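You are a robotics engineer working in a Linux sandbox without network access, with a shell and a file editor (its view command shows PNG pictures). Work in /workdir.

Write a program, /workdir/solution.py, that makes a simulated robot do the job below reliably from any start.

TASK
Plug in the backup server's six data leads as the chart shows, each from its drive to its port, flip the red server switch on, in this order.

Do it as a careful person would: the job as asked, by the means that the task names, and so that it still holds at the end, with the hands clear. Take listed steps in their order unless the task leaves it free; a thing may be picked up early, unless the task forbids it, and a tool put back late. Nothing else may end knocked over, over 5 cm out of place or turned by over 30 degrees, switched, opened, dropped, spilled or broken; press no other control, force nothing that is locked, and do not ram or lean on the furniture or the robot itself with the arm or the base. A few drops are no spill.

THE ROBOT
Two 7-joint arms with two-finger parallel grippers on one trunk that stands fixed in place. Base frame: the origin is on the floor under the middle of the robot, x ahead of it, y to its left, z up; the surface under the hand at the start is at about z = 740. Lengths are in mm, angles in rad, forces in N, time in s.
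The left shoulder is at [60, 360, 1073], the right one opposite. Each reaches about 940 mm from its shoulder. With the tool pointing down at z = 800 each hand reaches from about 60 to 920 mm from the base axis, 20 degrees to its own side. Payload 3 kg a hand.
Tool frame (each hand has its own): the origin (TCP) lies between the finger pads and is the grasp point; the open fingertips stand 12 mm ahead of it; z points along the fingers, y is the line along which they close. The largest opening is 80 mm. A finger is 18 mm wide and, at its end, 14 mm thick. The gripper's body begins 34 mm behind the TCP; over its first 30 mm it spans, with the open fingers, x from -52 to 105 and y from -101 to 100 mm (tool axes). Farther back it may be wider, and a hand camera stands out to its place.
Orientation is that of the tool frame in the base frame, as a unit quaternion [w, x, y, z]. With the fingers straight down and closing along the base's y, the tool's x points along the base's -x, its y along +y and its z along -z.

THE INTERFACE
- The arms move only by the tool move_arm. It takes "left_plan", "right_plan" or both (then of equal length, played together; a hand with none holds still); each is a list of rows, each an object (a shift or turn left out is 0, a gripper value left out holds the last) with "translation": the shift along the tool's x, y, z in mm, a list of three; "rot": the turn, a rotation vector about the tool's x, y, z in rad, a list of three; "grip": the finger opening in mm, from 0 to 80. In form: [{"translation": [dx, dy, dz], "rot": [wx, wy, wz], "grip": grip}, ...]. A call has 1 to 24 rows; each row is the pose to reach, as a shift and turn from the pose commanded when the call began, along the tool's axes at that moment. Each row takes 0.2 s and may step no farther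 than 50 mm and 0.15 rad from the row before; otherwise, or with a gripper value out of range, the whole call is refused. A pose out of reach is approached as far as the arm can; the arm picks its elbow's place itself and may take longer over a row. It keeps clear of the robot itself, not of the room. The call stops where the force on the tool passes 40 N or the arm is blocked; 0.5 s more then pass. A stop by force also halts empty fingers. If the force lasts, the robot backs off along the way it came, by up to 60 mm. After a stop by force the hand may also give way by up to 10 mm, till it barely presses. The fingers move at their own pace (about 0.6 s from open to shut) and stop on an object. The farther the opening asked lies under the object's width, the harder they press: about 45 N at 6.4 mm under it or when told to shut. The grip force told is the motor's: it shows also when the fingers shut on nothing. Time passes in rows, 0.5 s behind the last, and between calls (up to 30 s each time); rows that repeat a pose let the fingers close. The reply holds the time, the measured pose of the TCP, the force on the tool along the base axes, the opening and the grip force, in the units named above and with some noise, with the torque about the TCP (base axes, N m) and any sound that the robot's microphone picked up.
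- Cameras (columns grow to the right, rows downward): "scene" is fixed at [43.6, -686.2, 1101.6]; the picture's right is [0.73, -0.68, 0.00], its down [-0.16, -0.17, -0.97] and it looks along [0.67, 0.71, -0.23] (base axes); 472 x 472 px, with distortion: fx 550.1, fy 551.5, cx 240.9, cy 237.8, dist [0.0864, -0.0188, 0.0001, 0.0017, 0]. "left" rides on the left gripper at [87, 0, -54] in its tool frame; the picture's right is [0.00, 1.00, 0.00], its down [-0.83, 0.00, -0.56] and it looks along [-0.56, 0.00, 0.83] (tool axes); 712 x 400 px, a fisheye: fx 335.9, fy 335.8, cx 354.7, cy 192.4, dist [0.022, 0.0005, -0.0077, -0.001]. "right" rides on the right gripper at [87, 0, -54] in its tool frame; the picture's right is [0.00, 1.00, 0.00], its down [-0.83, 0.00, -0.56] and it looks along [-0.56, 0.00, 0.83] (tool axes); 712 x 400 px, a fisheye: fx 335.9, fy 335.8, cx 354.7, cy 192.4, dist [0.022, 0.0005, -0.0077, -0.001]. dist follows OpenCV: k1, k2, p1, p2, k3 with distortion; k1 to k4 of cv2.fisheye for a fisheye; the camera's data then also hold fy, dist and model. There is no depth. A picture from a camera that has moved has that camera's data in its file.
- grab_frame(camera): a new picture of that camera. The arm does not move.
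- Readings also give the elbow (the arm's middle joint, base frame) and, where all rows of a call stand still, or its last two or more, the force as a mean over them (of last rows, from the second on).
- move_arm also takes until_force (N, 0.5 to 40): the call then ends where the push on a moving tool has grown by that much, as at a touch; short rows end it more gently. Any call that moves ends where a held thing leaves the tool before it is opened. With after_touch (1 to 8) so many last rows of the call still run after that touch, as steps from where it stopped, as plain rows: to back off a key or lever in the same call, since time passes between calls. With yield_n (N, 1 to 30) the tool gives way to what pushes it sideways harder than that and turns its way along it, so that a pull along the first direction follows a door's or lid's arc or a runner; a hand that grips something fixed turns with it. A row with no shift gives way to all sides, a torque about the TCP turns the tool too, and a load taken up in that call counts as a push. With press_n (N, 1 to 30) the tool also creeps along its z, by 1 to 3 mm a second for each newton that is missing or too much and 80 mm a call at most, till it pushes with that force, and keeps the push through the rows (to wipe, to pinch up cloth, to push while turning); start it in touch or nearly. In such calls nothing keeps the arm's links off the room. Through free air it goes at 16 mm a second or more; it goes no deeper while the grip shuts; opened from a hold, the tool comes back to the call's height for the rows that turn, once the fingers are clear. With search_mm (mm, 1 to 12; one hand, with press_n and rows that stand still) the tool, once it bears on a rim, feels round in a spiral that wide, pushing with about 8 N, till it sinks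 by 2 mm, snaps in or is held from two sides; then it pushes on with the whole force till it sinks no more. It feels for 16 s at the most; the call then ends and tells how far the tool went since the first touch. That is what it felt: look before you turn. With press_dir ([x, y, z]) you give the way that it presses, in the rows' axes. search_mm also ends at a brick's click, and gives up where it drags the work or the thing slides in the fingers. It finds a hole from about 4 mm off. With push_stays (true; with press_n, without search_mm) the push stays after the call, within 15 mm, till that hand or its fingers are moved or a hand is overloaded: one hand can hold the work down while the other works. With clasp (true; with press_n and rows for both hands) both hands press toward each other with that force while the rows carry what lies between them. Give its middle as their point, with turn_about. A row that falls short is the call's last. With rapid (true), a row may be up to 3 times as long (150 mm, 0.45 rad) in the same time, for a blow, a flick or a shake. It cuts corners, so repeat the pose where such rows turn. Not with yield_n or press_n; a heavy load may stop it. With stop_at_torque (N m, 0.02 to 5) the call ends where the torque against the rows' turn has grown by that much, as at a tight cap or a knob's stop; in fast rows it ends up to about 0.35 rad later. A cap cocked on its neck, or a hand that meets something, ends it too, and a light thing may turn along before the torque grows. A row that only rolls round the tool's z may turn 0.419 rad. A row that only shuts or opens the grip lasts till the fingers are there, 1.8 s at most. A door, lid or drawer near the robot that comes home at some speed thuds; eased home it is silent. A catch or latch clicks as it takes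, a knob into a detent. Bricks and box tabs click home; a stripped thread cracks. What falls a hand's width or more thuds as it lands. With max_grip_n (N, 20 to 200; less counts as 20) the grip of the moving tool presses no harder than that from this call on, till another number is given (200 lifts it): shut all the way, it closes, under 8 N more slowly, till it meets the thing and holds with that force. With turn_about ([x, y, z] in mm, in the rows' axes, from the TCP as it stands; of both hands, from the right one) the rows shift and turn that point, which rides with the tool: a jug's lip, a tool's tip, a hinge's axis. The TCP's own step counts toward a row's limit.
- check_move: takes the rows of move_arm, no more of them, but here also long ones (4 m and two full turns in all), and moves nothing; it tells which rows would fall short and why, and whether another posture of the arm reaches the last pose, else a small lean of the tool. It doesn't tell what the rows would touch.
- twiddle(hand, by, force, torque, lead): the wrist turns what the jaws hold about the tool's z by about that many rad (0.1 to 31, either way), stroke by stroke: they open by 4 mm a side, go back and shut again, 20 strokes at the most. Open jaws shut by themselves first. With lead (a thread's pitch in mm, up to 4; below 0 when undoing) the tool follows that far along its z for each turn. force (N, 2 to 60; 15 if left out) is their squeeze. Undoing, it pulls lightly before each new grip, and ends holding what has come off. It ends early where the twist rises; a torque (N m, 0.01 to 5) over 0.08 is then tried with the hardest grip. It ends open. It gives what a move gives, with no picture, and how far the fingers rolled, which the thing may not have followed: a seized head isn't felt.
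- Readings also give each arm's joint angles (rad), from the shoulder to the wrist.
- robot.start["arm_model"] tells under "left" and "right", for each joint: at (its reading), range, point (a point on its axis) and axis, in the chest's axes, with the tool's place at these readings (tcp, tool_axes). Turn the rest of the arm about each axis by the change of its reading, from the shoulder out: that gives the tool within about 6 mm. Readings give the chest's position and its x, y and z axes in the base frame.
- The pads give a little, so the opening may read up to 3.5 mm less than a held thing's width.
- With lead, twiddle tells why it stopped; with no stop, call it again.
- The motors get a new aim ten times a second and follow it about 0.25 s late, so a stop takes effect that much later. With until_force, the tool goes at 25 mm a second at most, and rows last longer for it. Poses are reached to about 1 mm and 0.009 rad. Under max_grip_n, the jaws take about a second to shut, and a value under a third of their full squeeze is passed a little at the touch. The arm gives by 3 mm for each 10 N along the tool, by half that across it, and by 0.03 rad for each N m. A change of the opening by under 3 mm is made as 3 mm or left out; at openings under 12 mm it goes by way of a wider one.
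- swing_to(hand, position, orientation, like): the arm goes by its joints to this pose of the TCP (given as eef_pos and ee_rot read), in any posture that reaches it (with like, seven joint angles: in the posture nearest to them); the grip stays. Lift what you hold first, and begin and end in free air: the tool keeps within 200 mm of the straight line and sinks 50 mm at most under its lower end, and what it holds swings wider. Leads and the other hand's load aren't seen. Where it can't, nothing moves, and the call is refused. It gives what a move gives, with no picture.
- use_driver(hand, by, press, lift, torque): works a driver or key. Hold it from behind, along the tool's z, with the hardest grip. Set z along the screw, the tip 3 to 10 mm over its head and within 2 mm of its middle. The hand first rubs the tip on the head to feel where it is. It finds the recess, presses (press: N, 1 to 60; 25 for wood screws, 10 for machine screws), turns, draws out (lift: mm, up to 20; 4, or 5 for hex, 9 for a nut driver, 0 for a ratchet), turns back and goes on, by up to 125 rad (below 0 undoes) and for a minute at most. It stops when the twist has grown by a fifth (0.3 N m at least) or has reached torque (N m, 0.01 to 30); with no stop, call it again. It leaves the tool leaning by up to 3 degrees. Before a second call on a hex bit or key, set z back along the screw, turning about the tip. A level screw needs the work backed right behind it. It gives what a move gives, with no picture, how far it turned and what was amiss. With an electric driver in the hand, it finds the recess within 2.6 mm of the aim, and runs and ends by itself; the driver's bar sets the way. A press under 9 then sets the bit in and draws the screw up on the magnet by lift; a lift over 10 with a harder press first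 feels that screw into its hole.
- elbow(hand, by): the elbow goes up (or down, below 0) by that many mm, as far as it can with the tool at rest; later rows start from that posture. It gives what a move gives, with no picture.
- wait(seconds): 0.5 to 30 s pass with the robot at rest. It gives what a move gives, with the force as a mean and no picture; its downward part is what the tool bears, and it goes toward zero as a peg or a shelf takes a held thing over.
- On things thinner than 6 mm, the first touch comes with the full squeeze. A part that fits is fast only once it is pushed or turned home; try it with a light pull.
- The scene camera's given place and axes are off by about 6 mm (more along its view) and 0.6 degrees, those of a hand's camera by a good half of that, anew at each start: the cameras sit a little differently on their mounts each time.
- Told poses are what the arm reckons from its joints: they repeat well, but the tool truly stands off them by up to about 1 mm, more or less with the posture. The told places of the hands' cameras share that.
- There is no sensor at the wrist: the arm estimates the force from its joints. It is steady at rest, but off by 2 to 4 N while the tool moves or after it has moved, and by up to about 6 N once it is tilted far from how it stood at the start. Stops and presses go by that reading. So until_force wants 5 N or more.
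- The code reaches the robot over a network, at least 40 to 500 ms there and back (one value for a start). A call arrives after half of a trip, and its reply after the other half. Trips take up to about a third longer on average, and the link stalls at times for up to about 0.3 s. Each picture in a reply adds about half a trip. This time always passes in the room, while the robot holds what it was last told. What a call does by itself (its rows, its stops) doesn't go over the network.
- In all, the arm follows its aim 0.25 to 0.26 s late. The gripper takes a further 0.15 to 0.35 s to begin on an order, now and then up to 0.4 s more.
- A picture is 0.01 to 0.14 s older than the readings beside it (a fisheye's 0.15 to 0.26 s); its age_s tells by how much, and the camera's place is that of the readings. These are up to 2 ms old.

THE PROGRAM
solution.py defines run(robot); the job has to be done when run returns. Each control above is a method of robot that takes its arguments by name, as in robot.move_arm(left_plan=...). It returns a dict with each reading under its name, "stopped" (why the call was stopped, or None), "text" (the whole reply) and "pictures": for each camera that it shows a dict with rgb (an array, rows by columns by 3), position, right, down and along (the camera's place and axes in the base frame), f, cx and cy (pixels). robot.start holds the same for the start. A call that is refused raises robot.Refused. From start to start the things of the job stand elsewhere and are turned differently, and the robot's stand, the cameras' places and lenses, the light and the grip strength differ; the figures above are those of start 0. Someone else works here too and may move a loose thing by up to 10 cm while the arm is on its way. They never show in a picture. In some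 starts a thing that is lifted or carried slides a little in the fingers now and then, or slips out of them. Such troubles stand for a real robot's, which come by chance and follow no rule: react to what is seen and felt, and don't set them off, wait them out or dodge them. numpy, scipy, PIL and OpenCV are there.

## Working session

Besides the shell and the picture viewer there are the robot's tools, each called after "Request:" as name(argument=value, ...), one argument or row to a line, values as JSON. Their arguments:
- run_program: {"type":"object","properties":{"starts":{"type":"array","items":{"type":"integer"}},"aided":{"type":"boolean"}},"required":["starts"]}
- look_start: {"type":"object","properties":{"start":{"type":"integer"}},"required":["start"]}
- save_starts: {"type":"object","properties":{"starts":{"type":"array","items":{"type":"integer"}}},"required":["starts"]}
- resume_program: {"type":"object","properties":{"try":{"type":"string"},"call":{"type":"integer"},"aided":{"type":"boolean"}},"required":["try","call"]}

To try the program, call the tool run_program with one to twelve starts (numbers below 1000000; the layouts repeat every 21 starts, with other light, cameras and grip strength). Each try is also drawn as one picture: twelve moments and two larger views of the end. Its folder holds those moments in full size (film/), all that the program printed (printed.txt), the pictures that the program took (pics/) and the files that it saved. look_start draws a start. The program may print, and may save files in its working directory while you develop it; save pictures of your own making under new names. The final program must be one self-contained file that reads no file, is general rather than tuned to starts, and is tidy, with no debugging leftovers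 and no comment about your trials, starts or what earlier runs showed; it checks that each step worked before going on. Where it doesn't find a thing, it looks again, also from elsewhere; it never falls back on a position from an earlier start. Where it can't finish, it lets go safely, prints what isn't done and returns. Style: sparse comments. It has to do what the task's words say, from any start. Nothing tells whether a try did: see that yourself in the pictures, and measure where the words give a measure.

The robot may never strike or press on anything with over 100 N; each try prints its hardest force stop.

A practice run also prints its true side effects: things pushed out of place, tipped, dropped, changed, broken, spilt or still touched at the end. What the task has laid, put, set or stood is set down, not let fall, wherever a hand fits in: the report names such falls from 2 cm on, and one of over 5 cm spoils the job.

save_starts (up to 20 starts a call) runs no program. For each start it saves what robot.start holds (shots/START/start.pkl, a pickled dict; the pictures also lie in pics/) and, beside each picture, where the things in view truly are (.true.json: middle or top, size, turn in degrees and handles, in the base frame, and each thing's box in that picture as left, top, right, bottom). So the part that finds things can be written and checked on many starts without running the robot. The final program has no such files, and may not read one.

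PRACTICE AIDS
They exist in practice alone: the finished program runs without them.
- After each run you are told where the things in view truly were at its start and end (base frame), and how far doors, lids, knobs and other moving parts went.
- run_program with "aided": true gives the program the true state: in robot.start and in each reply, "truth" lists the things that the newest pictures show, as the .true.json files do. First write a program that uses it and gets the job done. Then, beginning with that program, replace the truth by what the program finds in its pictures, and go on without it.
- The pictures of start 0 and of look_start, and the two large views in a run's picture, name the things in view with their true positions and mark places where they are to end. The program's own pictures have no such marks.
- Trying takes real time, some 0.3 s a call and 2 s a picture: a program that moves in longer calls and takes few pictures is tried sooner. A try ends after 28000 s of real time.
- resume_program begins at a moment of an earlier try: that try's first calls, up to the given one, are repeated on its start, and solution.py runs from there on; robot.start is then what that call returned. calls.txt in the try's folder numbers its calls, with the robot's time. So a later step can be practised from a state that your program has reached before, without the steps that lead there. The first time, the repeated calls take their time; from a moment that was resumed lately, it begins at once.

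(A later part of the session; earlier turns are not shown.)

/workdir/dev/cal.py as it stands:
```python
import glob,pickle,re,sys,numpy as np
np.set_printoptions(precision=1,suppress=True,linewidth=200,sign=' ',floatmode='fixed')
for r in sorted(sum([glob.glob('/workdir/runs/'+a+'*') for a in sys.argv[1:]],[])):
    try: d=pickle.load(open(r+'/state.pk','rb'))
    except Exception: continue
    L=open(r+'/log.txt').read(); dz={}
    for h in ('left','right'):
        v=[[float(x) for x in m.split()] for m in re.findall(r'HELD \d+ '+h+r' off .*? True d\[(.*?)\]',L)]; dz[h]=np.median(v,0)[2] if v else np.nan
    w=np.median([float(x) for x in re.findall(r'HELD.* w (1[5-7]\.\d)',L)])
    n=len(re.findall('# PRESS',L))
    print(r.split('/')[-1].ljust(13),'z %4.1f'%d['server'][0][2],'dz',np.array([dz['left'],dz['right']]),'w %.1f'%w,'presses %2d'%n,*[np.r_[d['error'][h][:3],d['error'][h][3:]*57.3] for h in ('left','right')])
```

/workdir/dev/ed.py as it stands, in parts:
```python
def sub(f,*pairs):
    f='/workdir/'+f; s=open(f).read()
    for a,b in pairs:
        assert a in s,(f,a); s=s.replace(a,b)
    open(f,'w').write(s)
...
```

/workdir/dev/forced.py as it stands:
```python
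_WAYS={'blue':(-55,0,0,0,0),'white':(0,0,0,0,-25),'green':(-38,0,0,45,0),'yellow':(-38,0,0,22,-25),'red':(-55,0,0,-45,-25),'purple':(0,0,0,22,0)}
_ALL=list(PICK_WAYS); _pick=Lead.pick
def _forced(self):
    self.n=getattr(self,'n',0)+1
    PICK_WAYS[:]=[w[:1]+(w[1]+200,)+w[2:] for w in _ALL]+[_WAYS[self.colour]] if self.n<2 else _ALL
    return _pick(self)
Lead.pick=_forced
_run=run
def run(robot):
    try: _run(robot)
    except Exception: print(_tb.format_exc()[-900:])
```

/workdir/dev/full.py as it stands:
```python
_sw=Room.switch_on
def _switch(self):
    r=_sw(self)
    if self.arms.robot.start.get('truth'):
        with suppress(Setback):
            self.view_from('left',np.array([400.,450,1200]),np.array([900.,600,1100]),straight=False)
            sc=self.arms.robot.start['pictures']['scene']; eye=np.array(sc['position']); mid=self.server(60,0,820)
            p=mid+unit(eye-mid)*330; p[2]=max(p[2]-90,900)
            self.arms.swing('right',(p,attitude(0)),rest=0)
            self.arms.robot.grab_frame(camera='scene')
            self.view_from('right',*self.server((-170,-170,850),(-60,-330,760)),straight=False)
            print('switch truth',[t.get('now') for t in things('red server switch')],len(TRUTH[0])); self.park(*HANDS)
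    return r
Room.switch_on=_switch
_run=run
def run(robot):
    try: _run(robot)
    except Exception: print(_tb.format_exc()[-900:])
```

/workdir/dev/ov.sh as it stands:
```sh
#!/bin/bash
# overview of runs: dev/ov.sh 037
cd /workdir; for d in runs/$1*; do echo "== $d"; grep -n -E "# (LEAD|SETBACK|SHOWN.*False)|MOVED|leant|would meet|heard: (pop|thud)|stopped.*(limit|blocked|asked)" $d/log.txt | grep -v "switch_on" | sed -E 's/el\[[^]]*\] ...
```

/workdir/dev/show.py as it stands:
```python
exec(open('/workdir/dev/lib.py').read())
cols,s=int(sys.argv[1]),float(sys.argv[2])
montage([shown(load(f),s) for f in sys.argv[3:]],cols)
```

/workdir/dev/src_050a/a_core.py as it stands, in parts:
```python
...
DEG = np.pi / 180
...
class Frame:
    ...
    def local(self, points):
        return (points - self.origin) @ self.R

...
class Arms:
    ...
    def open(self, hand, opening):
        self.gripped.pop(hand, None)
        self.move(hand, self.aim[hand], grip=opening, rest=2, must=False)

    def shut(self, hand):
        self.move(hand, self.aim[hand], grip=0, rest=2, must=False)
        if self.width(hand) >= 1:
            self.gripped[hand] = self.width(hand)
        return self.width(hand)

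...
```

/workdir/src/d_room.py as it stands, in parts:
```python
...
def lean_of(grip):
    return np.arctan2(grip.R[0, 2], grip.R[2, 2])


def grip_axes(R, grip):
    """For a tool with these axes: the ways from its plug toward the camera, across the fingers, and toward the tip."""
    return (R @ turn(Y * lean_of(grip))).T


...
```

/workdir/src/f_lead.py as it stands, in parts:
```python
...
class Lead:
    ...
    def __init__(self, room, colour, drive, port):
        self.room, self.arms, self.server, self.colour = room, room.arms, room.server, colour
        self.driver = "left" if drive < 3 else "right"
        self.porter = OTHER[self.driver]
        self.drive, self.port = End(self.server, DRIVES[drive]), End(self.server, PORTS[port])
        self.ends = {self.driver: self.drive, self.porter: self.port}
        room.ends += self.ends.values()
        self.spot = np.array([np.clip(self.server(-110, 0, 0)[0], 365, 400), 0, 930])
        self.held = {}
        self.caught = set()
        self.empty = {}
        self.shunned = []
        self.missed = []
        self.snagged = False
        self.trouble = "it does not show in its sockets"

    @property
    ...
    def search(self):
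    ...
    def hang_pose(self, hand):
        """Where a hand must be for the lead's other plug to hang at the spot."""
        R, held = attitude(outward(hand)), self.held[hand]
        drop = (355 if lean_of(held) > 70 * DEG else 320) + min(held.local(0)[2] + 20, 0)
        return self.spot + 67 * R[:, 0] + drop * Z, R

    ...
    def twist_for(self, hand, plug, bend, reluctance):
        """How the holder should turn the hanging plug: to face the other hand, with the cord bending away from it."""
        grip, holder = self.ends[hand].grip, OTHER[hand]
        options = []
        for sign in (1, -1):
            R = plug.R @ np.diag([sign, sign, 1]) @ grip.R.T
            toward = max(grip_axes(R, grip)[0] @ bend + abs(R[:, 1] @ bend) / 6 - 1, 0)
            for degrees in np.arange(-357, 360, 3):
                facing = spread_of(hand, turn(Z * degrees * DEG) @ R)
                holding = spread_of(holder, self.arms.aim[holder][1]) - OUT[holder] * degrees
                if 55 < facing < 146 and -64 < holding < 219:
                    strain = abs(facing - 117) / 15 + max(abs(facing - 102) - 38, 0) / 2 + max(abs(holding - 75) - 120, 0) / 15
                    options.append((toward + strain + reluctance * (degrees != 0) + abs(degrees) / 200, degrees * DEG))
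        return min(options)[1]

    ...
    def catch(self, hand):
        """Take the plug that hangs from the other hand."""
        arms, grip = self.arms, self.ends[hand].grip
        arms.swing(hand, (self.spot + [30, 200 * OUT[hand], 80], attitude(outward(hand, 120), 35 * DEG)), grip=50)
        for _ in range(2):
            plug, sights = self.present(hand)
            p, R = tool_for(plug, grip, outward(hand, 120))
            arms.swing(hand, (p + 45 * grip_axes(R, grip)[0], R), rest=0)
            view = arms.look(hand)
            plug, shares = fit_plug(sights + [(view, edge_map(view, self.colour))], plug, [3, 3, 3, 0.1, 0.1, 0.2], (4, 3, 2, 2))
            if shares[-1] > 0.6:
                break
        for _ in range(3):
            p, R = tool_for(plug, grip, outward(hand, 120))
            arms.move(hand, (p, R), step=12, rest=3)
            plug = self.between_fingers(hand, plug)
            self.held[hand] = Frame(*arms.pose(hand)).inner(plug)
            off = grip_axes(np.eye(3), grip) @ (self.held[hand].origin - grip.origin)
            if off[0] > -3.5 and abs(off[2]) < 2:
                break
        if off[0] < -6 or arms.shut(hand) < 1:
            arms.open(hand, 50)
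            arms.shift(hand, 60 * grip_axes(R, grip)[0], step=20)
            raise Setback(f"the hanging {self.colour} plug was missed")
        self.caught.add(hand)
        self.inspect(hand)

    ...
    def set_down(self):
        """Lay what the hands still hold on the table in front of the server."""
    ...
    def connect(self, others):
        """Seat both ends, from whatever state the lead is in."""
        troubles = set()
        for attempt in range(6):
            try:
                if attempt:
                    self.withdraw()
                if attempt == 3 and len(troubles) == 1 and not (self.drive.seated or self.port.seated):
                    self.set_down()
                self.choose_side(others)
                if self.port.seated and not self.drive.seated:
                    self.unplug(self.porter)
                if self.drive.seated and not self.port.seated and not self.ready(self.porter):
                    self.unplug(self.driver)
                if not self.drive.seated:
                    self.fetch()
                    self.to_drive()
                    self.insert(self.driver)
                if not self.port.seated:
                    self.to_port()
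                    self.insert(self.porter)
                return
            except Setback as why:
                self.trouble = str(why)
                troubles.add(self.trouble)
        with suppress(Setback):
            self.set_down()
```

```bash
cd /workdir; sed -n 458,590p runs/050_start65/log.txt | sed -E 's/el\[[^]]*\] q\[[^]]*\]//' | cut -c1-170 | grep -v "hanging swin"; sed -n 725,752p runs/050_start65/log.txt | sed -E 's/el\[[^]]*\] q\[[^]]*\]//' | cut -c1-170
```

```text
   # LEAD red
 915.3 rpick swin l p[ 470  350 1070] hd0 ln8 w30.2 F[ 0  0 -1]  
 916.5 rpick swin r p[ 470 -424 1070] hd-0 ln8 w26.0 F[-1  0  0]  
   # TABLE 121 [(0.88, [483.0, 108.0], 'd[ 0.1 -0.7  0. ] yaw-3 tilt90/90'), (0.85, [482.0, 181.0], 'd[ 0.  -0.5 -0. ] yaw-2 tilt90/90')]
   # TABLE 122 [(0.94, [483.0, 108.0], 'd[ 0.6 -1.4  0.1] yaw-1 tilt90/90'), (0.92, [482.0, 181.0], 'd[ 0.4 -1.3  0.2] yaw1 tilt90/90'), (0.51, [472.0, 106.0], 'd[-10.5  
 925.6 rpick swin l p[ 424  103 1040] hd142 ln25 w30.2 F[-1  2  0]  
 927.0 rpick move l p[ 424  104 1040] hd142 ln25 w25.2 F[-1  2  0]  
 930.7 rhome_in move l p[424 103 835] hd142 ln25 w25.2 F[-1  1  0]  
 932.6 rhome_in elbo l p[425 104 836] hd142 ln25 w25.2 F[-2  1  0]  left hand out of reach, approached as far as the arm can: row 1
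   # TABLE 123 [(0.83, [483.0, 108.0], 'd[ 0.6 -0.8  0.1] yaw-0 tilt90/90'), (0.63, [473.0, 179.0], 'd[-8.3 -3.1  0.1] yaw-0 tilt90/90')]
 936.5 rpick move l p[424 103 778] hd143 ln25 w25.2 F[-2  1  1]  
 939.3 rpick move l p[424 104 756] hd143 ln25 w25.2 F[0 0 0]  
 940.8 rpick elbo l p[424 104 756] hd143 ln25 w25.2 F[0 0 0]  left hand out of reach, approached as far as the arm can: row 1
 942.8 rpick move l p[424 104 756] hd143 ln25 w1.8 F[0 1 0]  
 946.9 rhoist move l p[ 414  172 1002] hd-168 ln15 w1.8 F[ 0  1 -1]  
 948.6 rhoist elbo l p[ 414  172 1003] hd-168 ln15 w1.8 F[ 0  2 -1]  left hand out of reach, approached as far as the arm can: row 1
 951.8 rhoist move l p[ 400  200 1211] hd-90 ln0 w1.8 F[1 2 0]  
 953.0 rhoist elbo l p[ 400  200 1211] hd-90 ln0 w1.8 F[1 2 0]  left hand out of reach, approached as far as the arm can: row 1
 956.1 rhoist move l p[ 400   67 1212] hd-90 ln0 w1.8 F[0 2 0]  
 960.1 rcatch swin r p[ 430 -200 1010] hd120 ln35 w26.0 F[-2 -1  1]  
 961.6 rcatch move r p[ 430 -200 1010] hd120 ln35 w49.9 F[-3 -1  1]  
 966.3 rhanging move r p[ 480  -53 1005] hd146 ln43 w49.9 F[-4 -1  2]  
 969.8 rhanging move r p[ 453  -80 1005] hd123 ln43 w49.9 F[-3 -1  1]  
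 973.2 rhanging move r p[ 417  -95 1005] hd100 ln43 w49.9 F[-2  1  0]  
   # shares [0.97, 0.93, 0.99] d[ 0.4  0.8 -0.4] yaw-1 tilt1/2
   # HANG 126 [ -6.  29. -26.] d[ 0.4  0.8 -0.4] yaw-1 tilt1/2 bend [-1. -5.  0.]
   # TWIST 0
 978.0 rcatch move l p[ 405   39 1237] hd-90 ln0 w1.8 F[0 1 0]  
 981.3 rhanging move r p[ 480  -53 1005] hd146 ln43 w49.9 F[-3  0  1]  
 984.8 rhanging move r p[ 452  -80 1005] hd123 ln43 w49.9 F[-3  0  2]  
 988.3 rhanging move r p[ 418  -94 1005] hd100 ln43 w49.9 F[-3 -1  2]  
   # shares [0.98, 0.94, 0.94] d[0.1 0.5 0.2] yaw-1 tilt2/2
   # HANG 129 [ 0.  1. -0.] d[0.1 0.5 0.2] yaw-1 tilt2/2 bend [-1. -5.  0.]
   # TWIST 0
 991.4 rcatch swin r p[420 -45 937] hd113 ln48 w49.9 F[-4 -1  2]  
 992.6 rcatch move r p[420 -45 937] hd113 ln48 w49.9 F[-3 -1  3]  
   # NEAR 130 [0.99, 0.92, 0.96, 0.92] d[0.1 0.5 0.1] yaw-0 tilt2/2
 995.6 rcatch move r p[402  -4 937] hd114 ln48 w49.9 F[-3 -1  3]  
   # AROUND 131 moved [-5.4  0.5  2.2] d[ 0.4  0.3 -1. ] yaw-1 tilt2/2
 998.2 rcatch move r p[400   0 935] hd113 ln48 w49.9 F[-3 -1  2]  
   # AROUND 132 moved [-4.8 -0.   2. ] d[ 0.5  0.7 -1. ] yaw0 tilt2/3
1000.7 rcatch move r p[398   5 933] hd114 ln48 w49.9 F[-3  0  3]  
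   # AROUND 133 moved [-4.6 -0.6  2.7] d[ 0.1  0.2 -0.6] yaw-2 tilt3/2
1003.9 rcatch move r p[398   5 933] hd114 ln48 w11.2 F[-3  0  3]  
   # HELD 134 right off [-4.4  0.7  2. ] lean 46 w 11.2 True d[ 0.3  0.2 -0.4] yaw1 tilt3/2
1006.5 rlet_hang move r p[397 -91 982] hd114 ln48 w11.2 F[-4  0  1]  
1009.0 rlet_hang move l p[ 400  111 1090] hd-90 ln25 w1.8 F[-1  1 -1]  heard: thud | stopped in row 7 (right hand): the held thing left the tool; the commanded pose is no
1009.0 rlet_hang move r p[ 400 -110 1090] hd90 ln25 w0.0 F[-2  0  1]  heard: thud | stopped in row 7 (right hand): the held thing left the tool; the commanded pose is now
   # SETBACK let_hang the plug slipped out of the right hand
1011.0 rwithdraw move r p[ 400 -110 1090] hd90 ln25 w29.9 F[-2  0  1]  
1022.1 rrise move r p[ 400 -350 1090] hd90 ln25 w29.9 F[-3  1  0]  
1025.7 rrise swin r p[ 470 -424 1069] hd0 ln8 w29.9 F[-3  0 -1]  
1028.3 rhoist move l p[ 400  111 1212] hd-90 ln13 w1.8 F[-1  1 -1]  
1032.3 rcatch swin r p[ 430 -200 1010] hd120 ln35 w29.9 F[-3 -1  1]  
1033.8 rcatch move r p[ 430 -200 1010] hd120 ln35 w49.9 F[-3 -1  1]  
1038.5 rhanging move r p[ 480  -53 1005] hd146 ln43 w49.9 F[-3  0  2]  
1041.9 rhanging move r p[ 453  -80 1005] hd123 ln43 w49.9 F[-2  1  2]  
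1045.5 rhanging move r p[ 417  -94 1005] hd100 ln43 w49.9 F[0 1 2]  
   # shares [0.98, 0.88, 0.98] d[ 0.7  0.8 -0.5] yaw2 tilt2/2
   # HANG 137 [ -5.  82. -31.] d[ 0.7  0.8 -0.5] yaw2 tilt2/2 bend [-3. -0.  0.]
   # TWIST 0
1050.2 rcatch move l p[ 405   29 1242] hd-90 ln13 w1.8 F[-2  1  0]  
1053.5 rhanging move r p[ 480  -53 1005] hd146 ln43 w49.9 F[-3 -1  1]  
1056.9 rhanging move r p[ 453  -80 1005] hd123 ln43 w49.9 F[-3  1  0]  
1060.5 rhanging move r p[ 417  -94 1005] hd100 ln43 w49.9 F[-2  0  1]  
   # shares [0.94, 0.94, 0.92] d[ 0.4  1.2 -0.1] yaw-1 tilt1/2
   # HANG 140 [-1.  0. -1.] d[ 0.4  1.2 -0.1] yaw-1 tilt1/2 bend [-1. -5.  0.]
   # TWIST 0
1063.6 rcatch swin r p[425 -43 937] hd120 ln47 w49.9 F[-3  0  2]  
1064.7 rcatch move r p[425 -43 937] hd120 ln47 w49.9 F[-3  0  2]  
   # NEAR 141 [0.96, 0.86, 0.93, 0.82] d[ 0.5  1.2 -0.1] yaw-0 tilt2/2
1067.8 rcatch move r p[402  -4 937] hd121 ln48 w49.9 F[-3  0  1]  
   # AROUND 142 moved [-5.2  0.5  2. ] d[ 0.4  0.4 -1.1] yaw0 tilt2/2
1070.3 rcatch move r p[399   0 935] hd121 ln48 w49.9 F[-3  0  3]  
   # AROUND 143 moved [-6.6 -0.2 -3.3] d[0.3 1.3 4.3] yaw2 tilt2/2
1072.9 rcatch move r p[396   6 938] hd122 ln48 w49.9 F[-4 -1  3]  
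   # AROUND 144 moved [-7.8 -1.1 -3.3] d[-0.8  1.5  8.6] yaw1 tilt2/2
1075.2 rcatch move r p[396   6 938] hd122 ln48 w49.9 F[-4 -1  3]  
1076.8 rcatch move r p[428 -45 938] hd122 ln48 w49.9 F[-2  1  1]  
   # SETBACK catch the hanging red plug was missed
1078.3 rwithdraw move r p[428 -45 938] hd122 ln48 w49.9 F[-2  1  1]  
1095.3 rrise move r p[ 449 -326 1070] hd122 ln48 w49.9 F[-4  2  2]  
1099.5 rrise swin r p[ 470 -424 1070] hd-0 ln8 w49.9 F[-2  2  0]  
1101.5 rhoist move l p[ 400   67 1212] hd-90 ln0 w1.8 F[0 0 0]  
1105.5 rcatch swin r p[ 430 -200 1010] hd120 ln35 w49.9 F[-2 -1  1]  
1106.7 rcatch move r p[ 430 -200 1010] hd120 ln35 w49.9 F[-2 -1  1]  
1111.3 rhanging move r p[ 479  -53 1005] hd146 ln43 w49.9 F[-3 -1  1]  
1114.8 rhanging move r p[ 453  -80 1005] hd123 ln43 w49.9 F[-4  1  2]  
1118.3 rhanging move r p[ 417  -94 1005] hd100 ln43 w49.9 F[-2  1  2]  
   # shares [0.98, 0.9, 0.99] d[ 0.9  1.1 -0.1] yaw0 tilt2/2
   # HANG 147 [ -5.  46. -38.] d[ 0.9  1.1 -0.1] yaw0 tilt2/2 bend [-1. -4.  0.]
   # TWIST 0
1123.1 rcatch move l p[ 405   21 1249] hd-90 ln0 w1.8 F[-1  1  0]  
1126.3 rhanging move r p[ 480  -53 1005] hd146 ln43 w49.9 F[-4  0  2]  
1129.8 rhanging move r p[ 452  -80 1005] hd123 ln43 w49.9 F[-2  0  1]  
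1133.4 rhanging move r p[ 418  -94 1005] hd100 ln43 w49.9 F[-2  0  1]  
   # shares [0.95, 0.94, 0.95] d[ 0.   1.  -0.2] yaw-1 tilt1/2
   # HANG 150 [ 0.  0. -1.] d[ 0.   1.  -0.2] yaw-1 tilt1/2 bend [-0. -6.  0.]
   # TWIST 0
1136.4 rcatch swin r p[426 -42 937] hd121 ln47 w49.9 F[-3  0  3]  
1137.5 rcatch move r p[426 -43 937] hd121 ln47 w49.9 F[-3  0  3]  
   # NEAR 151 [0.95, 0.94, 0.95, 0.87] d[ 0.   1.  -0.3] yaw-2 tilt1/2
1140.6 rcatch move r p[403  -5 936] hd120 ln47 w49.9 F[-3  1  2]  
   # AROUND 152 moved [-7.2 -0.2  1.7] d[ 0.5  1.3 -1. ] yaw-2 tilt1/2
1143.2 rcatch move r p[399   2 935] hd120 ln47 w49.9 F[-4 -1  2]  
   # AROUND 153 moved [-5.9  0.6  1.8] d[ 1.1 -0.9 -0.8] yaw-2 tilt2/2
1145.8 rcatch move r p[396   6 933] hd120 ln47 w49.9 F[-3 -2  3]  
   # AROUND 154 moved [-8.8 -0.6 -0.2] d[ 0.3  2.  -0.5] yaw-3 tilt1/2
1148.1 rcatch move r p[396   6 933] hd120 ln47 w49.9 F[-3 -2  3]  
1149.6 rcatch move r p[426 -45 933] hd120 ln47 w49.9 F[-4  1  3]  
   # SETBACK catch the hanging red plug was missed
1151.2 rwithdraw move r p[426 -45 933] hd120 ln47 w49.9 F[-4  1  3]  
1168.3 rrise move r p[ 444 -327 1070] hd120 ln47 w49.9 F[-4  1  1]  
1172.5 rrise swin r p[ 470 -424 1070] hd-0 ln8 w49.9 F[-3  0 -2]  
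1174.5 rhoist move l p[ 400   67 1212] hd-90 ln0 w1.8 F[0 0 1]  
   # AROUND 193 moved [-5.9  0.2  1.2] d[0.2 1.2 0.4] yaw0 tilt2/2
1408.9 rcatch move r p[400   1 936] hd122 ln48 w49.9 F[-4  0  2]  
   # AROUND 194 moved [-4.5 -1.5  1.2] d[ 0.   0.7 -0.7] yaw-2 tilt2/2
1411.4 rcatch move r p[398   6 935] hd123 ln48 w49.9 F[-3  0  3]  
   # AROUND 195 moved [-6.  -1.6  0.8] d[ 0.1  1.6 -0.4] yaw-4 tilt2/2
1413.8 rcatch move r p[398   6 935] hd123 ln48 w49.9 F[-3  0  3]  
1415.3 rcatch move r p[431 -45 934] hd123 ln48 w49.9 F[-4 -1  2]  
   # SETBACK catch the hanging red plug was missed
1418.9 rset_down move l p[ 468   50 1000] hd0 ln0 w1.8 F[ 0  1 -1]  
1422.6 rset_down move l p[470  50 944] hd1 ln1 w1.8 F[0 2 2]  stopped in row 4 (left hand): the force on the tool changed by as much as was asked (hand on the other arm);
1424.8 rset_down move l p[470  50 944] hd1 ln1 w50.4 F[0 3 2]  heard: thud
1426.3 rwithdraw move l p[470  50 944] hd1 ln1 w50.4 F[0 3 2]  
1431.7 rrise move l p[ 468   49 1046] hd0 ln0 w50.4 F[0 0 0]  left hand out of reach, approached as far as the arm can: row 7 (row 7: the arm would meet the other arm; sh
1433.9 rrise swin l p[ 470  350 1070] hd-0 ln8 w50.4 F[-1  0  1]  
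1435.5 rwithdraw move r p[430 -45 932] hd123 ln48 w49.9 F[-4  1  1]  
1452.7 rrise move r p[ 452 -326 1071] hd123 ln48 w49.9 F[-3 -1  1]  
1457.0 rrise swin r p[ 470 -424 1070] hd0 ln8 w49.9 F[-3  1  0]  
1460.3 roverview move l p[549 -20 912] hd-8 ln27 w50.4 F[-2  1  0]  
1463.3 roverview move l p[583  50 960] hd-41 ln21 w50.4 F[-3  1  1]  
1466.2 roverview move l p[ 639   -4 1018] hd-12 ln7 w50.4 F[-2  1  0]  
1469.4 roverview swin l p[ 470  350 1070] hd-0 ln8 w50.4 F[-1  1  1]  
1472.5 roverview move r p[ 549 -130  913] hd9 ln27 w49.9 F[-3  0 -1]  
1475.5 roverview move r p[ 585 -200  962] hd42 ln21 w49.9 F[-1  2 -1]  
1478.3 roverview move r p[ 640 -144 1019] hd13 ln7 w49.9 F[-3 -1  0]  
1481.4 roverview swin r p[ 470 -424 1070] hd0 ln8 w49.9 F[-3  1  0]  
   # FOLLOW 201 n 1653 d [-0.   0.2 -0.1] [-0.   0.2 -0.1] yaw 0.01 
   # LEAD purple
1485.4 ppick swin l p[ 470  350 1070] hd-0 ln8 w50.4 F[-1  0  0]  
```

```bash
cd /workdir; cat > /tmp/cst.py <<'E'
import glob,re,numpy as np,sys
rows=[]
for r in sorted(sum([glob.glob('/workdir/runs/'+a+'*') for a in sys.argv[1:]],[])):
    L=open(r+'/log.txt').read().split('\n'); bend=None; ar=[]; hd=None
    for i,l in enumerate(L):
        m=re.search(r'HANG (\d+).*tilt(\d+).*bend \[(.*?)\]',l) or re.search(r'HANG (\d+).*(n)o truth bend \[(.*?)\]',l)
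        if m: bend=np.array(m[3].split(),float); ar=[]; tilt=m[2]; n=m[1]
        m=re.search(r'catch move (\w) p.* hd(-?\d+) ln(\d+)',l)
        if m and int(m[3])>38: hd=float(m[2]); hand=m[1]; ln=int(m[3])
        m=re.search(r'AROUND \d+ moved \[(.*?)\]',l)
        if m: ar.append(float(m[1].split()[0]))
        if ar and ('HELD' in l or 'was missed' in l):
            a=np.radians(hd); d=np.array([-np.cos(a),-np.sin(a),0]); s=np.array([-np.sin(a),np.cos(a),0])
            w=re.search(r' w (\d+)',l)
            rows.append((bend@d,abs(bend@s),ar[-1],len(ar),'missed' in l,int(w[1])>13 if w else -1,r[14:],n)); ar=[]
a=np.array([r[:6] for r in rows],float); print(len(a),'missed',a[:,4].sum())
for wide in (0,1):
  for lo in range(-10,8,1):
    k=(a[:,0]>=lo)&(a[:,0]<lo+1)&((a[:,5]==wide)|(a[:,5]<0))
    if k.any(): print('wide',wide,'toward',lo,'n',k.sum(),'last move med %.1f min %.1f'%(np.median(a[k,2]),a[k,2].min()),'steps %.1f'%a[k,3].mean(),'missed',int(a[k,4].sum()))
print([(r[6],r[7],round(r[0],1),round(r[1],1),r[2]) for r in rows if r[4]])
E
python3 /tmp/cst.py 043 047 048 049; python3 /tmp/cst.py 050 | tail -1
```

```text
486 missed 0.0
wide 0 toward -9 n 2 last move med 0.3 min -2.2 steps 1.0 missed 0
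wide 0 toward -8 n 3 last move med -0.7 min -0.8 steps 1.0 missed 0
wide 0 toward -7 n 6 last move med 0.4 min -2.3 steps 1.2 missed 0
wide 0 toward -6 n 26 last move med -0.2 min -5.8 steps 1.3 missed 0
wide 0 toward -5 n 21 last move med -0.1 min -3.1 steps 1.0 missed 0
wide 0 toward -4 n 43 last move med -0.7 min -3.5 steps 1.0 missed 0
wide 0 toward -3 n 46 last move med -0.9 min -3.8 steps 1.1 missed 0
wide 0 toward -2 n 34 last move med -1.1 min -3.1 steps 1.0 missed 0
wide 0 toward -1 n 22 last move med -1.0 min -3.3 steps 1.1 missed 0
wide 0 toward 0 n 17 last move med -2.1 min -5.4 steps 1.7 missed 0
wide 0 toward 1 n 5 last move med 0.5 min -5.2 steps 1.6 missed 0
wide 0 toward 2 n 2 last move med -4.0 min -4.3 steps 3.0 missed 0
wide 0 toward 3 n 2 last move med -2.4 min -4.1 steps 2.0 missed 0
wide 0 toward 5 n 1 last move med -3.1 min -3.1 steps 3.0 missed 0
wide 1 toward -10 n 3 last move med 0.0 min -1.7 steps 1.0 missed 0
wide 1 toward -9 n 1 last move med 2.0 min 2.0 steps 1.0 missed 0
wide 1 toward -8 n 2 last move med -0.1 min -0.4 steps 1.0 missed 0
wide 1 toward -7 n 2 last move med -0.3 min -0.3 steps 1.0 missed 0
wide 1 toward -6 n 12 last move med 0.4 min -2.5 steps 1.1 missed 0
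wide 1 toward -5 n 18 last move med 2.0 min -0.4 steps 1.0 missed 0
wide 1 toward -4 n 18 last move med -0.2 min -3.5 steps 1.0 missed 0
wide 1 toward -3 n 13 last move med 1.7 min -2.6 steps 1.1 missed 0
wide 1 toward -2 n 8 last move med 1.4 min -2.6 steps 1.0 missed 0
wide 1 toward -1 n 1 last move med -1.6 min -1.6 steps 1.0 missed 0
wide 1 toward 0 n 1 last move med 2.4 min 2.4 steps 1.0 missed 0
wide 1 toward 3 n 2 last move med 0.7 min -0.2 steps 1.0 missed 0
[]
[('050_start63', '87', np.float64(2.1), np.float64(3.6), -8.4), ('050_start63', '94', np.float64(2.1), np.float64(3.5), -6.2), ('050_start63', '101', np.float64(3.5), np.float64(3.5), -10.2), ('050_start65', '140', np.float64(3.7), np.float64(3.5), -7.8), ('050_start65', '150', np.float64(5.2), np.float64(3.0), -8.8), ('050_start65', '160', np.float64(3.8), np.float64(3.4), -8.8), ('050_start65', '181', np.float64(5.1), np.float64(3.1), -7.1), ('050_start65', '191', np.float64(3.6), np.float64(3.6), -6.0)]
```

```bash
cd /workdir; python3 dev/show.py 2 1 runs/050_start63/081* runs/050_start63/086* runs/050_start63/088* runs/050_start63/091* runs/050_start65/139* runs/050_start65/144*
```

```text
(no output)
```

View /workdir/v/a.png

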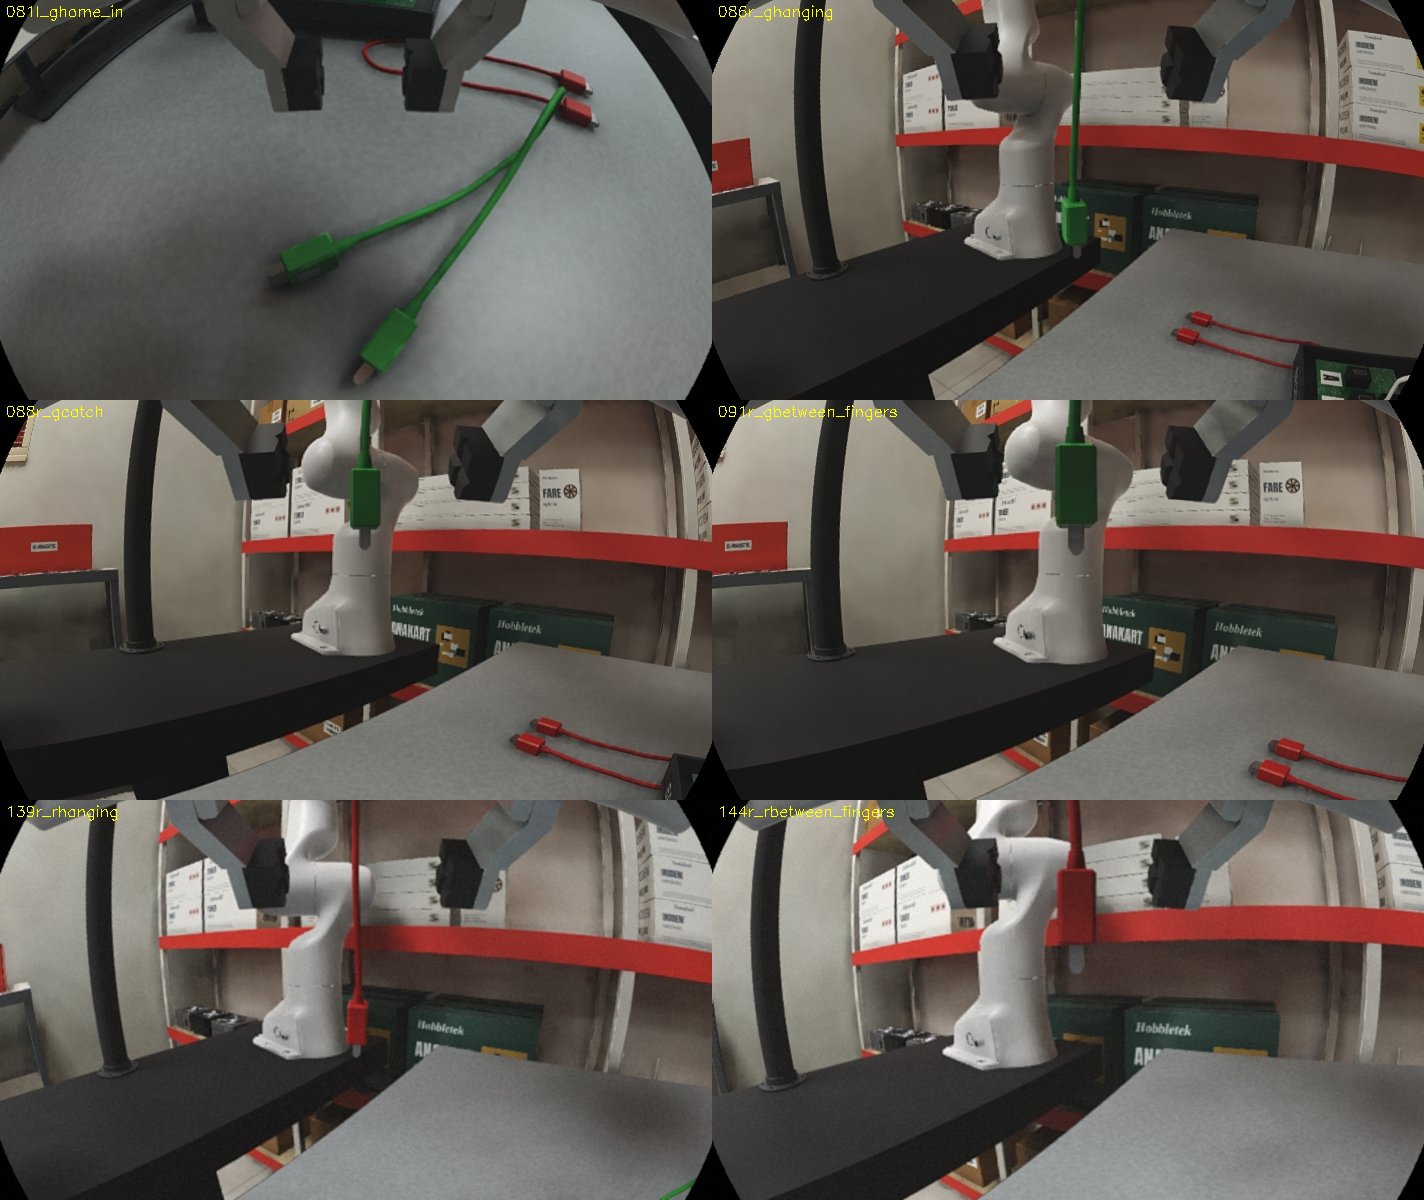

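```bash
cd /workdir; for r in runs/050_start63 runs/050_start65; do awk '/LEAD/{c=$3;f=1} /hoist move/{z=$0} /# HANG/&&f{f=0; print c, substr(z,21,22), $0}' $r/log.txt | cut -c1-90; done
python3 - <<'E'
exec(open('/workdir/dev/ed.py').read())
sub('src/f_lead.py',
("        self.snagged = False\n        self.trouble","        self.snagged = False\n        self.fumbles = 0\n        self.trouble"),
("            toward = max(grip_axes(R, grip)[0] @ bend + abs(R[:, 1] @ bend) / 6 - 1, 0)\n",
 "            toward = max(grip_axes(R, grip)[0] @ bend + abs(R[:, 1] @ bend) / 6 - 1, 0) * (1 + 4 * self.fumbles)\n"),
("""        if off[0] < -6 or arms.shut(hand) < 1:
""","""        if off[0] < -6 or arms.shut(hand) < 1:
            self.fumbles += 1
"""),
("        self.caught.add(hand)\n","        self.fumbles = 0\n        self.caught.add(hand)\n"),
("drop = (355 if lean_of(held) > 70 * DEG else 320) + min","drop = np.interp(lean_of(held) / DEG, (52, 65, 80), (320, 345, 355)) + min"),
("        troubles = set()\n","        troubles = []\n"),
("attempt == 3 and len(troubles) == 1 and not","attempt == 3 and troubles[-1] == troubles[-2] and not"),
("""                troubles.add(self.trouble)
        with suppress(Setback):
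            self.set_down()
""","""                troubles.append(self.trouble)
        for step in (self.withdraw, self.set_down):
            with suppress(Setback):
                step()
"""))
E
sed -i "s/^_WAYS=.*/_WAYS={'blue':(-55,0,0,45,0),'white':(-55,0,0,0,0),'green':(-38,0,0,45,0),'yellow':(-38,0,0,-45,0),'red':(-55,0,0,-45,-25),'purple':(-55,0,0,22,-25)}/" dev/forced.py; dev/build.sh dev/forced.py
```

```text
blue  p[ 400  -67 1249] hd9    # HANG 20 [  5. -32.   0.] d[-0.1  0.4 -1.3] yaw-2 tilt2/2 
white  p[ 400   67 1250] hd-    # HANG 49 [ -2.   5. -22.] d[-0.7  1.6 -1.7] yaw4 tilt2/3 
green  p[ 400   68 1267] hd-    # HANG 84 [-6. 40. -6.] d[ 0.1  0.4 -0.5] yaw1 tilt2/2 ben
yellow  p[ 400  -67 1228] hd9    # HANG 139 [ -2. -31. -36.] d[-0.9 -0.2 -1.3] yaw-0 tilt1
red  p[ 400   67 1212] hd-    # HANG 167 [  4.  26. -29.] d[ 0.4 -0.9  0.1] yaw0 tilt3/2 b
purple  p[ 400  -67 1285] hd9    # HANG 193 [-6. -3. -1.] d[ 0.   0.9 -0.8] yaw-1 tilt3/3 
blue  p[ 400  -67 1250] hd9    # HANG 20 [  6. -43.  -8.] d[-0.   1.  -0.8] yaw-2 tilt3/2 
white  p[ 400   67 1250] hd-    # HANG 49 [ -6.   4. -21.] d[0.4 0.3 0.2] yaw5 tilt2/3 ben
green  p[ 400   67 1267] hd-    # HANG 75 [-4. 30.  1.] d[0.5 1.4 0.1] yaw0 tilt2/2 bend [
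yellow  p[ 400  -67 1227] hd9    # HANG 100 [  2. -31. -37.] d[-0.2  0.6 -0.9] yaw-0 tilt3
red  p[ 400   67 1212] hd-    # HANG 126 [ -6.  29. -26.] d[ 0.4  0.8 -0.4] yaw-1 tilt1/2 
purple  p[ 400  -67 1285] hd9    # HANG 207 [-8.  4. -1.] no truth bend [ 1. -4.  0.]
red  p[ 400   67 1285] hd-    # HANG 241 [-8. -1. 10.] d[-0.3  1.9 -0.7] yaw-1 tilt24/25 b
```

Request:
run_program(
  starts=[63,65],
  aided=true,
)

```text
start 63: the program ran to its end; ended at 1264 s after 723 calls; force stops 1, the hardest at 40 N; side effects: none; picture: runs/051_start63/film.png
truly, at the start (base frame, mm): red data lead middle [552.0, 209.0, 743.0]; red plug middle [449.0, 239.0, 746.0], turned -98.0 degrees; red plug middle [442.0, 192.0, 746.0], turned -98.0 degrees; yellow data lead middle [603.0, -272.0, 743.0]; yellow plug middle [510.0, -216.0, 746.0], turned -112.0 degrees; yellow plug middle [493.0, -261.0, 746.0], turned -112.0 degrees; green data lead middle [682.0, 455.0, 744.0]; green plug middle [603.0, 533.0, 746.0], turned -125.0 degrees; green plug middle [587.0, 499.0, 746.0], turned -128.0 degrees; blue data lead middle [778.0, -306.0, 743.0]; blue plug middle [669.0, -317.0, 746.0], turned -71.0 degrees; blue plug middle [684.0, -363.0, 746.0], turned -71.0 degrees; white data lead middle [703.0, 378.0, 744.0]; white plug middle [597.0, 381.0, 746.0], turned -78.0 degrees; white plug middle [597.0, 341.0, 746.0], turned -84.0 degrees; purple data lead middle [582.0, -53.0, 743.0]
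truly, at the end (base frame, mm): red data lead middle [719.0, 123.0, 830.0]; red plug middle [639.0, 94.0, 792.0], turned 179.0 degrees; red plug middle [778.0, 132.0, 870.0], turned 177.0 degrees; yellow data lead middle [735.0, -2.0, 876.0]; yellow plug middle [777.0, 92.0, 870.0], turned 179.0 degrees; yellow plug middle [638.0, 14.0, 792.0], turned 180.0 degrees; green data lead middle [725.0, 130.0, 875.0]; green plug middle [640.0, 134.0, 792.0], turned 0.0 degrees; green plug middle [776.0, 52.0, 870.0], turned 178.0 degrees; blue data lead middle [711.0, 4.0, 833.0]; blue plug middle [776.0, 12.0, 870.0], turned 0.0 degrees; blue plug middle [637.0, -66.0, 792.0], turned 1.0 degrees; white data lead middle [741.0, 63.0, 860.0]; white plug middle [639.0, 54.0, 792.0], turned -179.0 degrees; white plug middle [776.0, -28.0, 870.0], turned -2.0 degrees; purple data lead middle [728.0, 1.0, 881.0]
truly, parts that move: red server switch turns from 0 (shut) to 26 (open) degrees: -0 at the start, -0 to -0 on the way, -0 at the end
All six leads are plugged in, and the server is on.

start 65: the program ran to its end; ended at 1422 s after 719 calls; force stops 0; side effects: none; picture: runs/051_start65/film.png
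truly, at the start (base frame, mm): red data lead middle [596.0, 181.0, 745.0]; red plug middle [487.0, 166.0, 746.0], turned -68.0 degrees; red plug middle [505.0, 121.0, 746.0], turned -69.0 degrees; yellow data lead middle [599.0, -449.0, 743.0]; yellow plug middle [506.0, -392.0, 746.0], turned -109.0 degrees; yellow plug middle [490.0, -437.0, 746.0], turned -109.0 degrees; green data lead middle [748.0, 328.0, 743.0]; green plug middle [640.0, 344.0, 746.0], turned -86.0 degrees; green plug middle [643.0, 296.0, 746.0], turned -86.0 degrees; blue data lead middle [657.0, -529.0, 743.0]; blue plug middle [550.0, -507.0, 746.0], turned -89.0 degrees; blue plug middle [550.0, -555.0, 746.0], turned -89.0 degrees; white data lead middle [628.0, 209.0, 743.0]; white plug middle [544.0, 279.0, 746.0], turned -116.0 degrees; white plug middle [522.0, 236.0, 746.0], turned -114.0 degrees; purple data lead middle [642.0, -323.0, 743.0]
truly, at the end (base frame, mm): red data lead middle [704.0, -38.0, 903.0]; red plug middle [756.0, 27.0, 870.0], turned 179.0 degrees; red plug middle [618.0, -14.0, 792.0], turned -180.0 degrees; yellow data lead middle [709.0, -105.0, 892.0]; yellow plug middle [757.0, -13.0, 870.0], turned 180.0 degrees; yellow plug middle [619.0, -94.0, 792.0], turned -179.0 degrees; green data lead middle [668.0, -27.0, 920.0]; green plug middle [757.0, -53.0, 870.0], turned 178.0 degrees; green plug middle [617.0, 26.0, 792.0], turned 178.0 degrees; blue data lead middle [695.0, -88.0, 830.0]; blue plug middle [619.0, -174.0, 792.0], turned -178.0 degrees; blue plug middle [757.0, -93.0, 870.0], turned 2.0 degrees; white data lead middle [655.0, -82.0, 912.0]; white plug middle [757.0, -133.0, 870.0], turned 2.0 degrees; white plug middle [619.0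, -54.0, 792.0], turned 180.0 degrees; purple data lead middle [696.0, -127.0, 919.0]
All six leads are plugged in, and the server is on.
```

```bash
cd /workdir; dev/ov.sh 051; python3 /tmp/cst.py 051 | tail -22; python3 dev/cal.py 050 051;  for r in runs/051_start63 runs/051_start65; do awk '/LEAD/{c=$3;f=1} /hoist move/{z=$0} /# HANG/&&f{f=0; print c, substr(z,21,22), $0}' $r/log.txt | cut -c1-90; done
```

```text
== runs/051_start63
15:blue 123:white 248:green 365:yellow 473:red 591:purple 
== runs/051_start65
15:blue 125:white 
135: 278.9 wpick move l p[573 213 756] hd-25 ln0 w15.1 F[-1  0  0]  stopped in row 9 (left hand): the force on the tool changed by as much as was asked
252:green 350:yellow 
397:   # SETBACK let_hang the plug slipped out of the left hand
503:red 599:purple 
25 missed 0.0
wide 0 toward -8 n 1 last move med 0.7 min 0.7 steps 1.0 missed 0
wide 0 toward -7 n 1 last move med -1.0 min -1.0 steps 1.0 missed 0
wide 0 toward -6 n 1 last move med 1.6 min 1.6 steps 1.0 missed 0
wide 0 toward -4 n 1 last move med -1.6 min -1.6 steps 1.0 missed 0
wide 0 toward -3 n 1 last move med -0.2 min -0.2 steps 1.0 missed 0
wide 0 toward -2 n 2 last move med 0.4 min -1.4 steps 1.0 missed 0
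wide 0 toward 0 n 1 last move med 1.8 min 1.8 steps 1.0 missed 0
wide 0 toward 1 n 3 last move med -3.0 min -4.3 steps 1.7 missed 0
wide 0 toward 6 n 1 last move med -3.8 min -3.8 steps 3.0 missed 0
wide 1 toward -8 n 1 last move med 0.0 min 0.0 steps 1.0 missed 0
wide 1 toward -6 n 2 last move med 1.1 min 0.0 steps 1.0 missed 0
wide 1 toward -5 n 2 last move med 0.3 min 0.0 steps 1.0 missed 0
wide 1 toward -4 n 1 last move med 1.8 min 1.8 steps 1.0 missed 0
wide 1 toward -3 n 3 last move med 0.4 min 0.1 steps 1.0 missed 0
wide 1 toward 4 n 1 last move med 0.5 min 0.5 steps 1.0 missed 0
[]
050_start63   z  0.1 dz [-0.6 -0.7] w 16.2 presses 13 [ 1.1 -0.0  0.4  0.0  0.3 -0.2] [ 3.8 -1.6  6.7  0.1 -0.2  0.1]
050_start65   z  0.3 dz [-0.6 -0.9] w 16.1 presses 16 [-1.8 -4.3 -1.2  0.2  0.0  0.1] [ 1.8 -1.6 -3.1 -0.2  0.1  0.1]
051_start63   z  0.1 dz [-0.9 -1.0] w 16.4 presses 13 [ 1.2 -0.1  0.4  0.0  0.2 -0.2] [ 4.1 -1.7  6.8  0.0 -0.3  0.2]
051_start65   z  0.4 dz [-0.8 -0.5] w 16.1 presses 17 [-1.6 -4.2 -1.2  0.2  0.0  0.1] [ 1.7 -1.5 -3.1 -0.2  0.1  0.1]
blue  p[ 400  -67 1250] hd9    # HANG 20 [  6. -32.  -2.] d[-0.4 -0.5 -1.1] yaw-1 tilt2/2 
white  p[ 400   67 1250] hd-    # HANG 49 [-6. 33. -1.] d[-0.1  0.9 -0.9] yaw1 tilt2/2 ben
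green  p[ 400   67 1267] hd-    # HANG 80 [ 1. 30.  4.] d[ 0.1  1.4 -1.1] yaw-1 tilt2/2 be
yellow  p[ 400  -67 1267] hd9    # HANG 108 [ -2. -33.  -5.] d[ 0.1  0.8 -0.6] yaw1 tilt2/
red  p[ 400   67 1236] hd-    # HANG 136 [ 2. 30. -4.] d[-0.2  0.2 -1. ] yaw-1 tilt2/2 ben
purple  p[ 400  -67 1285] hd9    # HANG 162 [-5. -3. -2.] d[-0.4  0.4 -1. ] yaw0 tilt3/3 b
blue  p[ 400  -67 1250] hd9    # HANG 20 [ -8. -40. -13.] d[ 1.1  1.2 -0.2] yaw1 tilt2/2 b
white  p[ 399   68 1249] hd-    # HANG 49 [ 3. 34.  2.] d[ 0.1  1.2 -0.6] yaw-5 tilt1/2 be
green  p[ 400   67 1266] hd-    # HANG 78 [-5. 31.  0.] d[ 0.3  0.6 -0.2] yaw2 tilt2/2 ben
yellow  p[ 400  -67 1267] hd9    # HANG 101 [ -2. -31.  -2.] d[ 0.1  0.3 -1.1] yaw1 tilt3/
red  p[ 400   67 1235] hd-    # HANG 136 [-10.  27.  -7.] d[ 0.4  0.2 -0.6] yaw0 tilt2/2 b
purple  p[ 400  -67 1236] hd9    # HANG 159 [ -9. -29.  -9.] no truth bend [4. 0. 0.]
```

```bash
cd /workdir; python3 - <<'E'
exec(open('/workdir/dev/ed.py').read())
sub('src/f_lead.py',
("""        drop = np.interp(lean_of(held) / DEG, (52, 65, 80), (320, 345, 355)) + min(held.local(0)[2] + 20, 0)
        return self.spot + 67 * R[:, 0] + drop * Z, R
""","""        cord = max(-held.local(0)[2] - 20, 0)
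        drop = np.interp(lean_of(held) / DEG, (52, 65, 80), (320, 345, 355)) - cord
        return self.spot + (38 if cord else 67) * R[:, 0] + drop * Z, R
"""))
E
rm -rf dev/src_052; cp -r src dev/src_052; dev/build.sh dev/full.py
```

```text
(no output)
```

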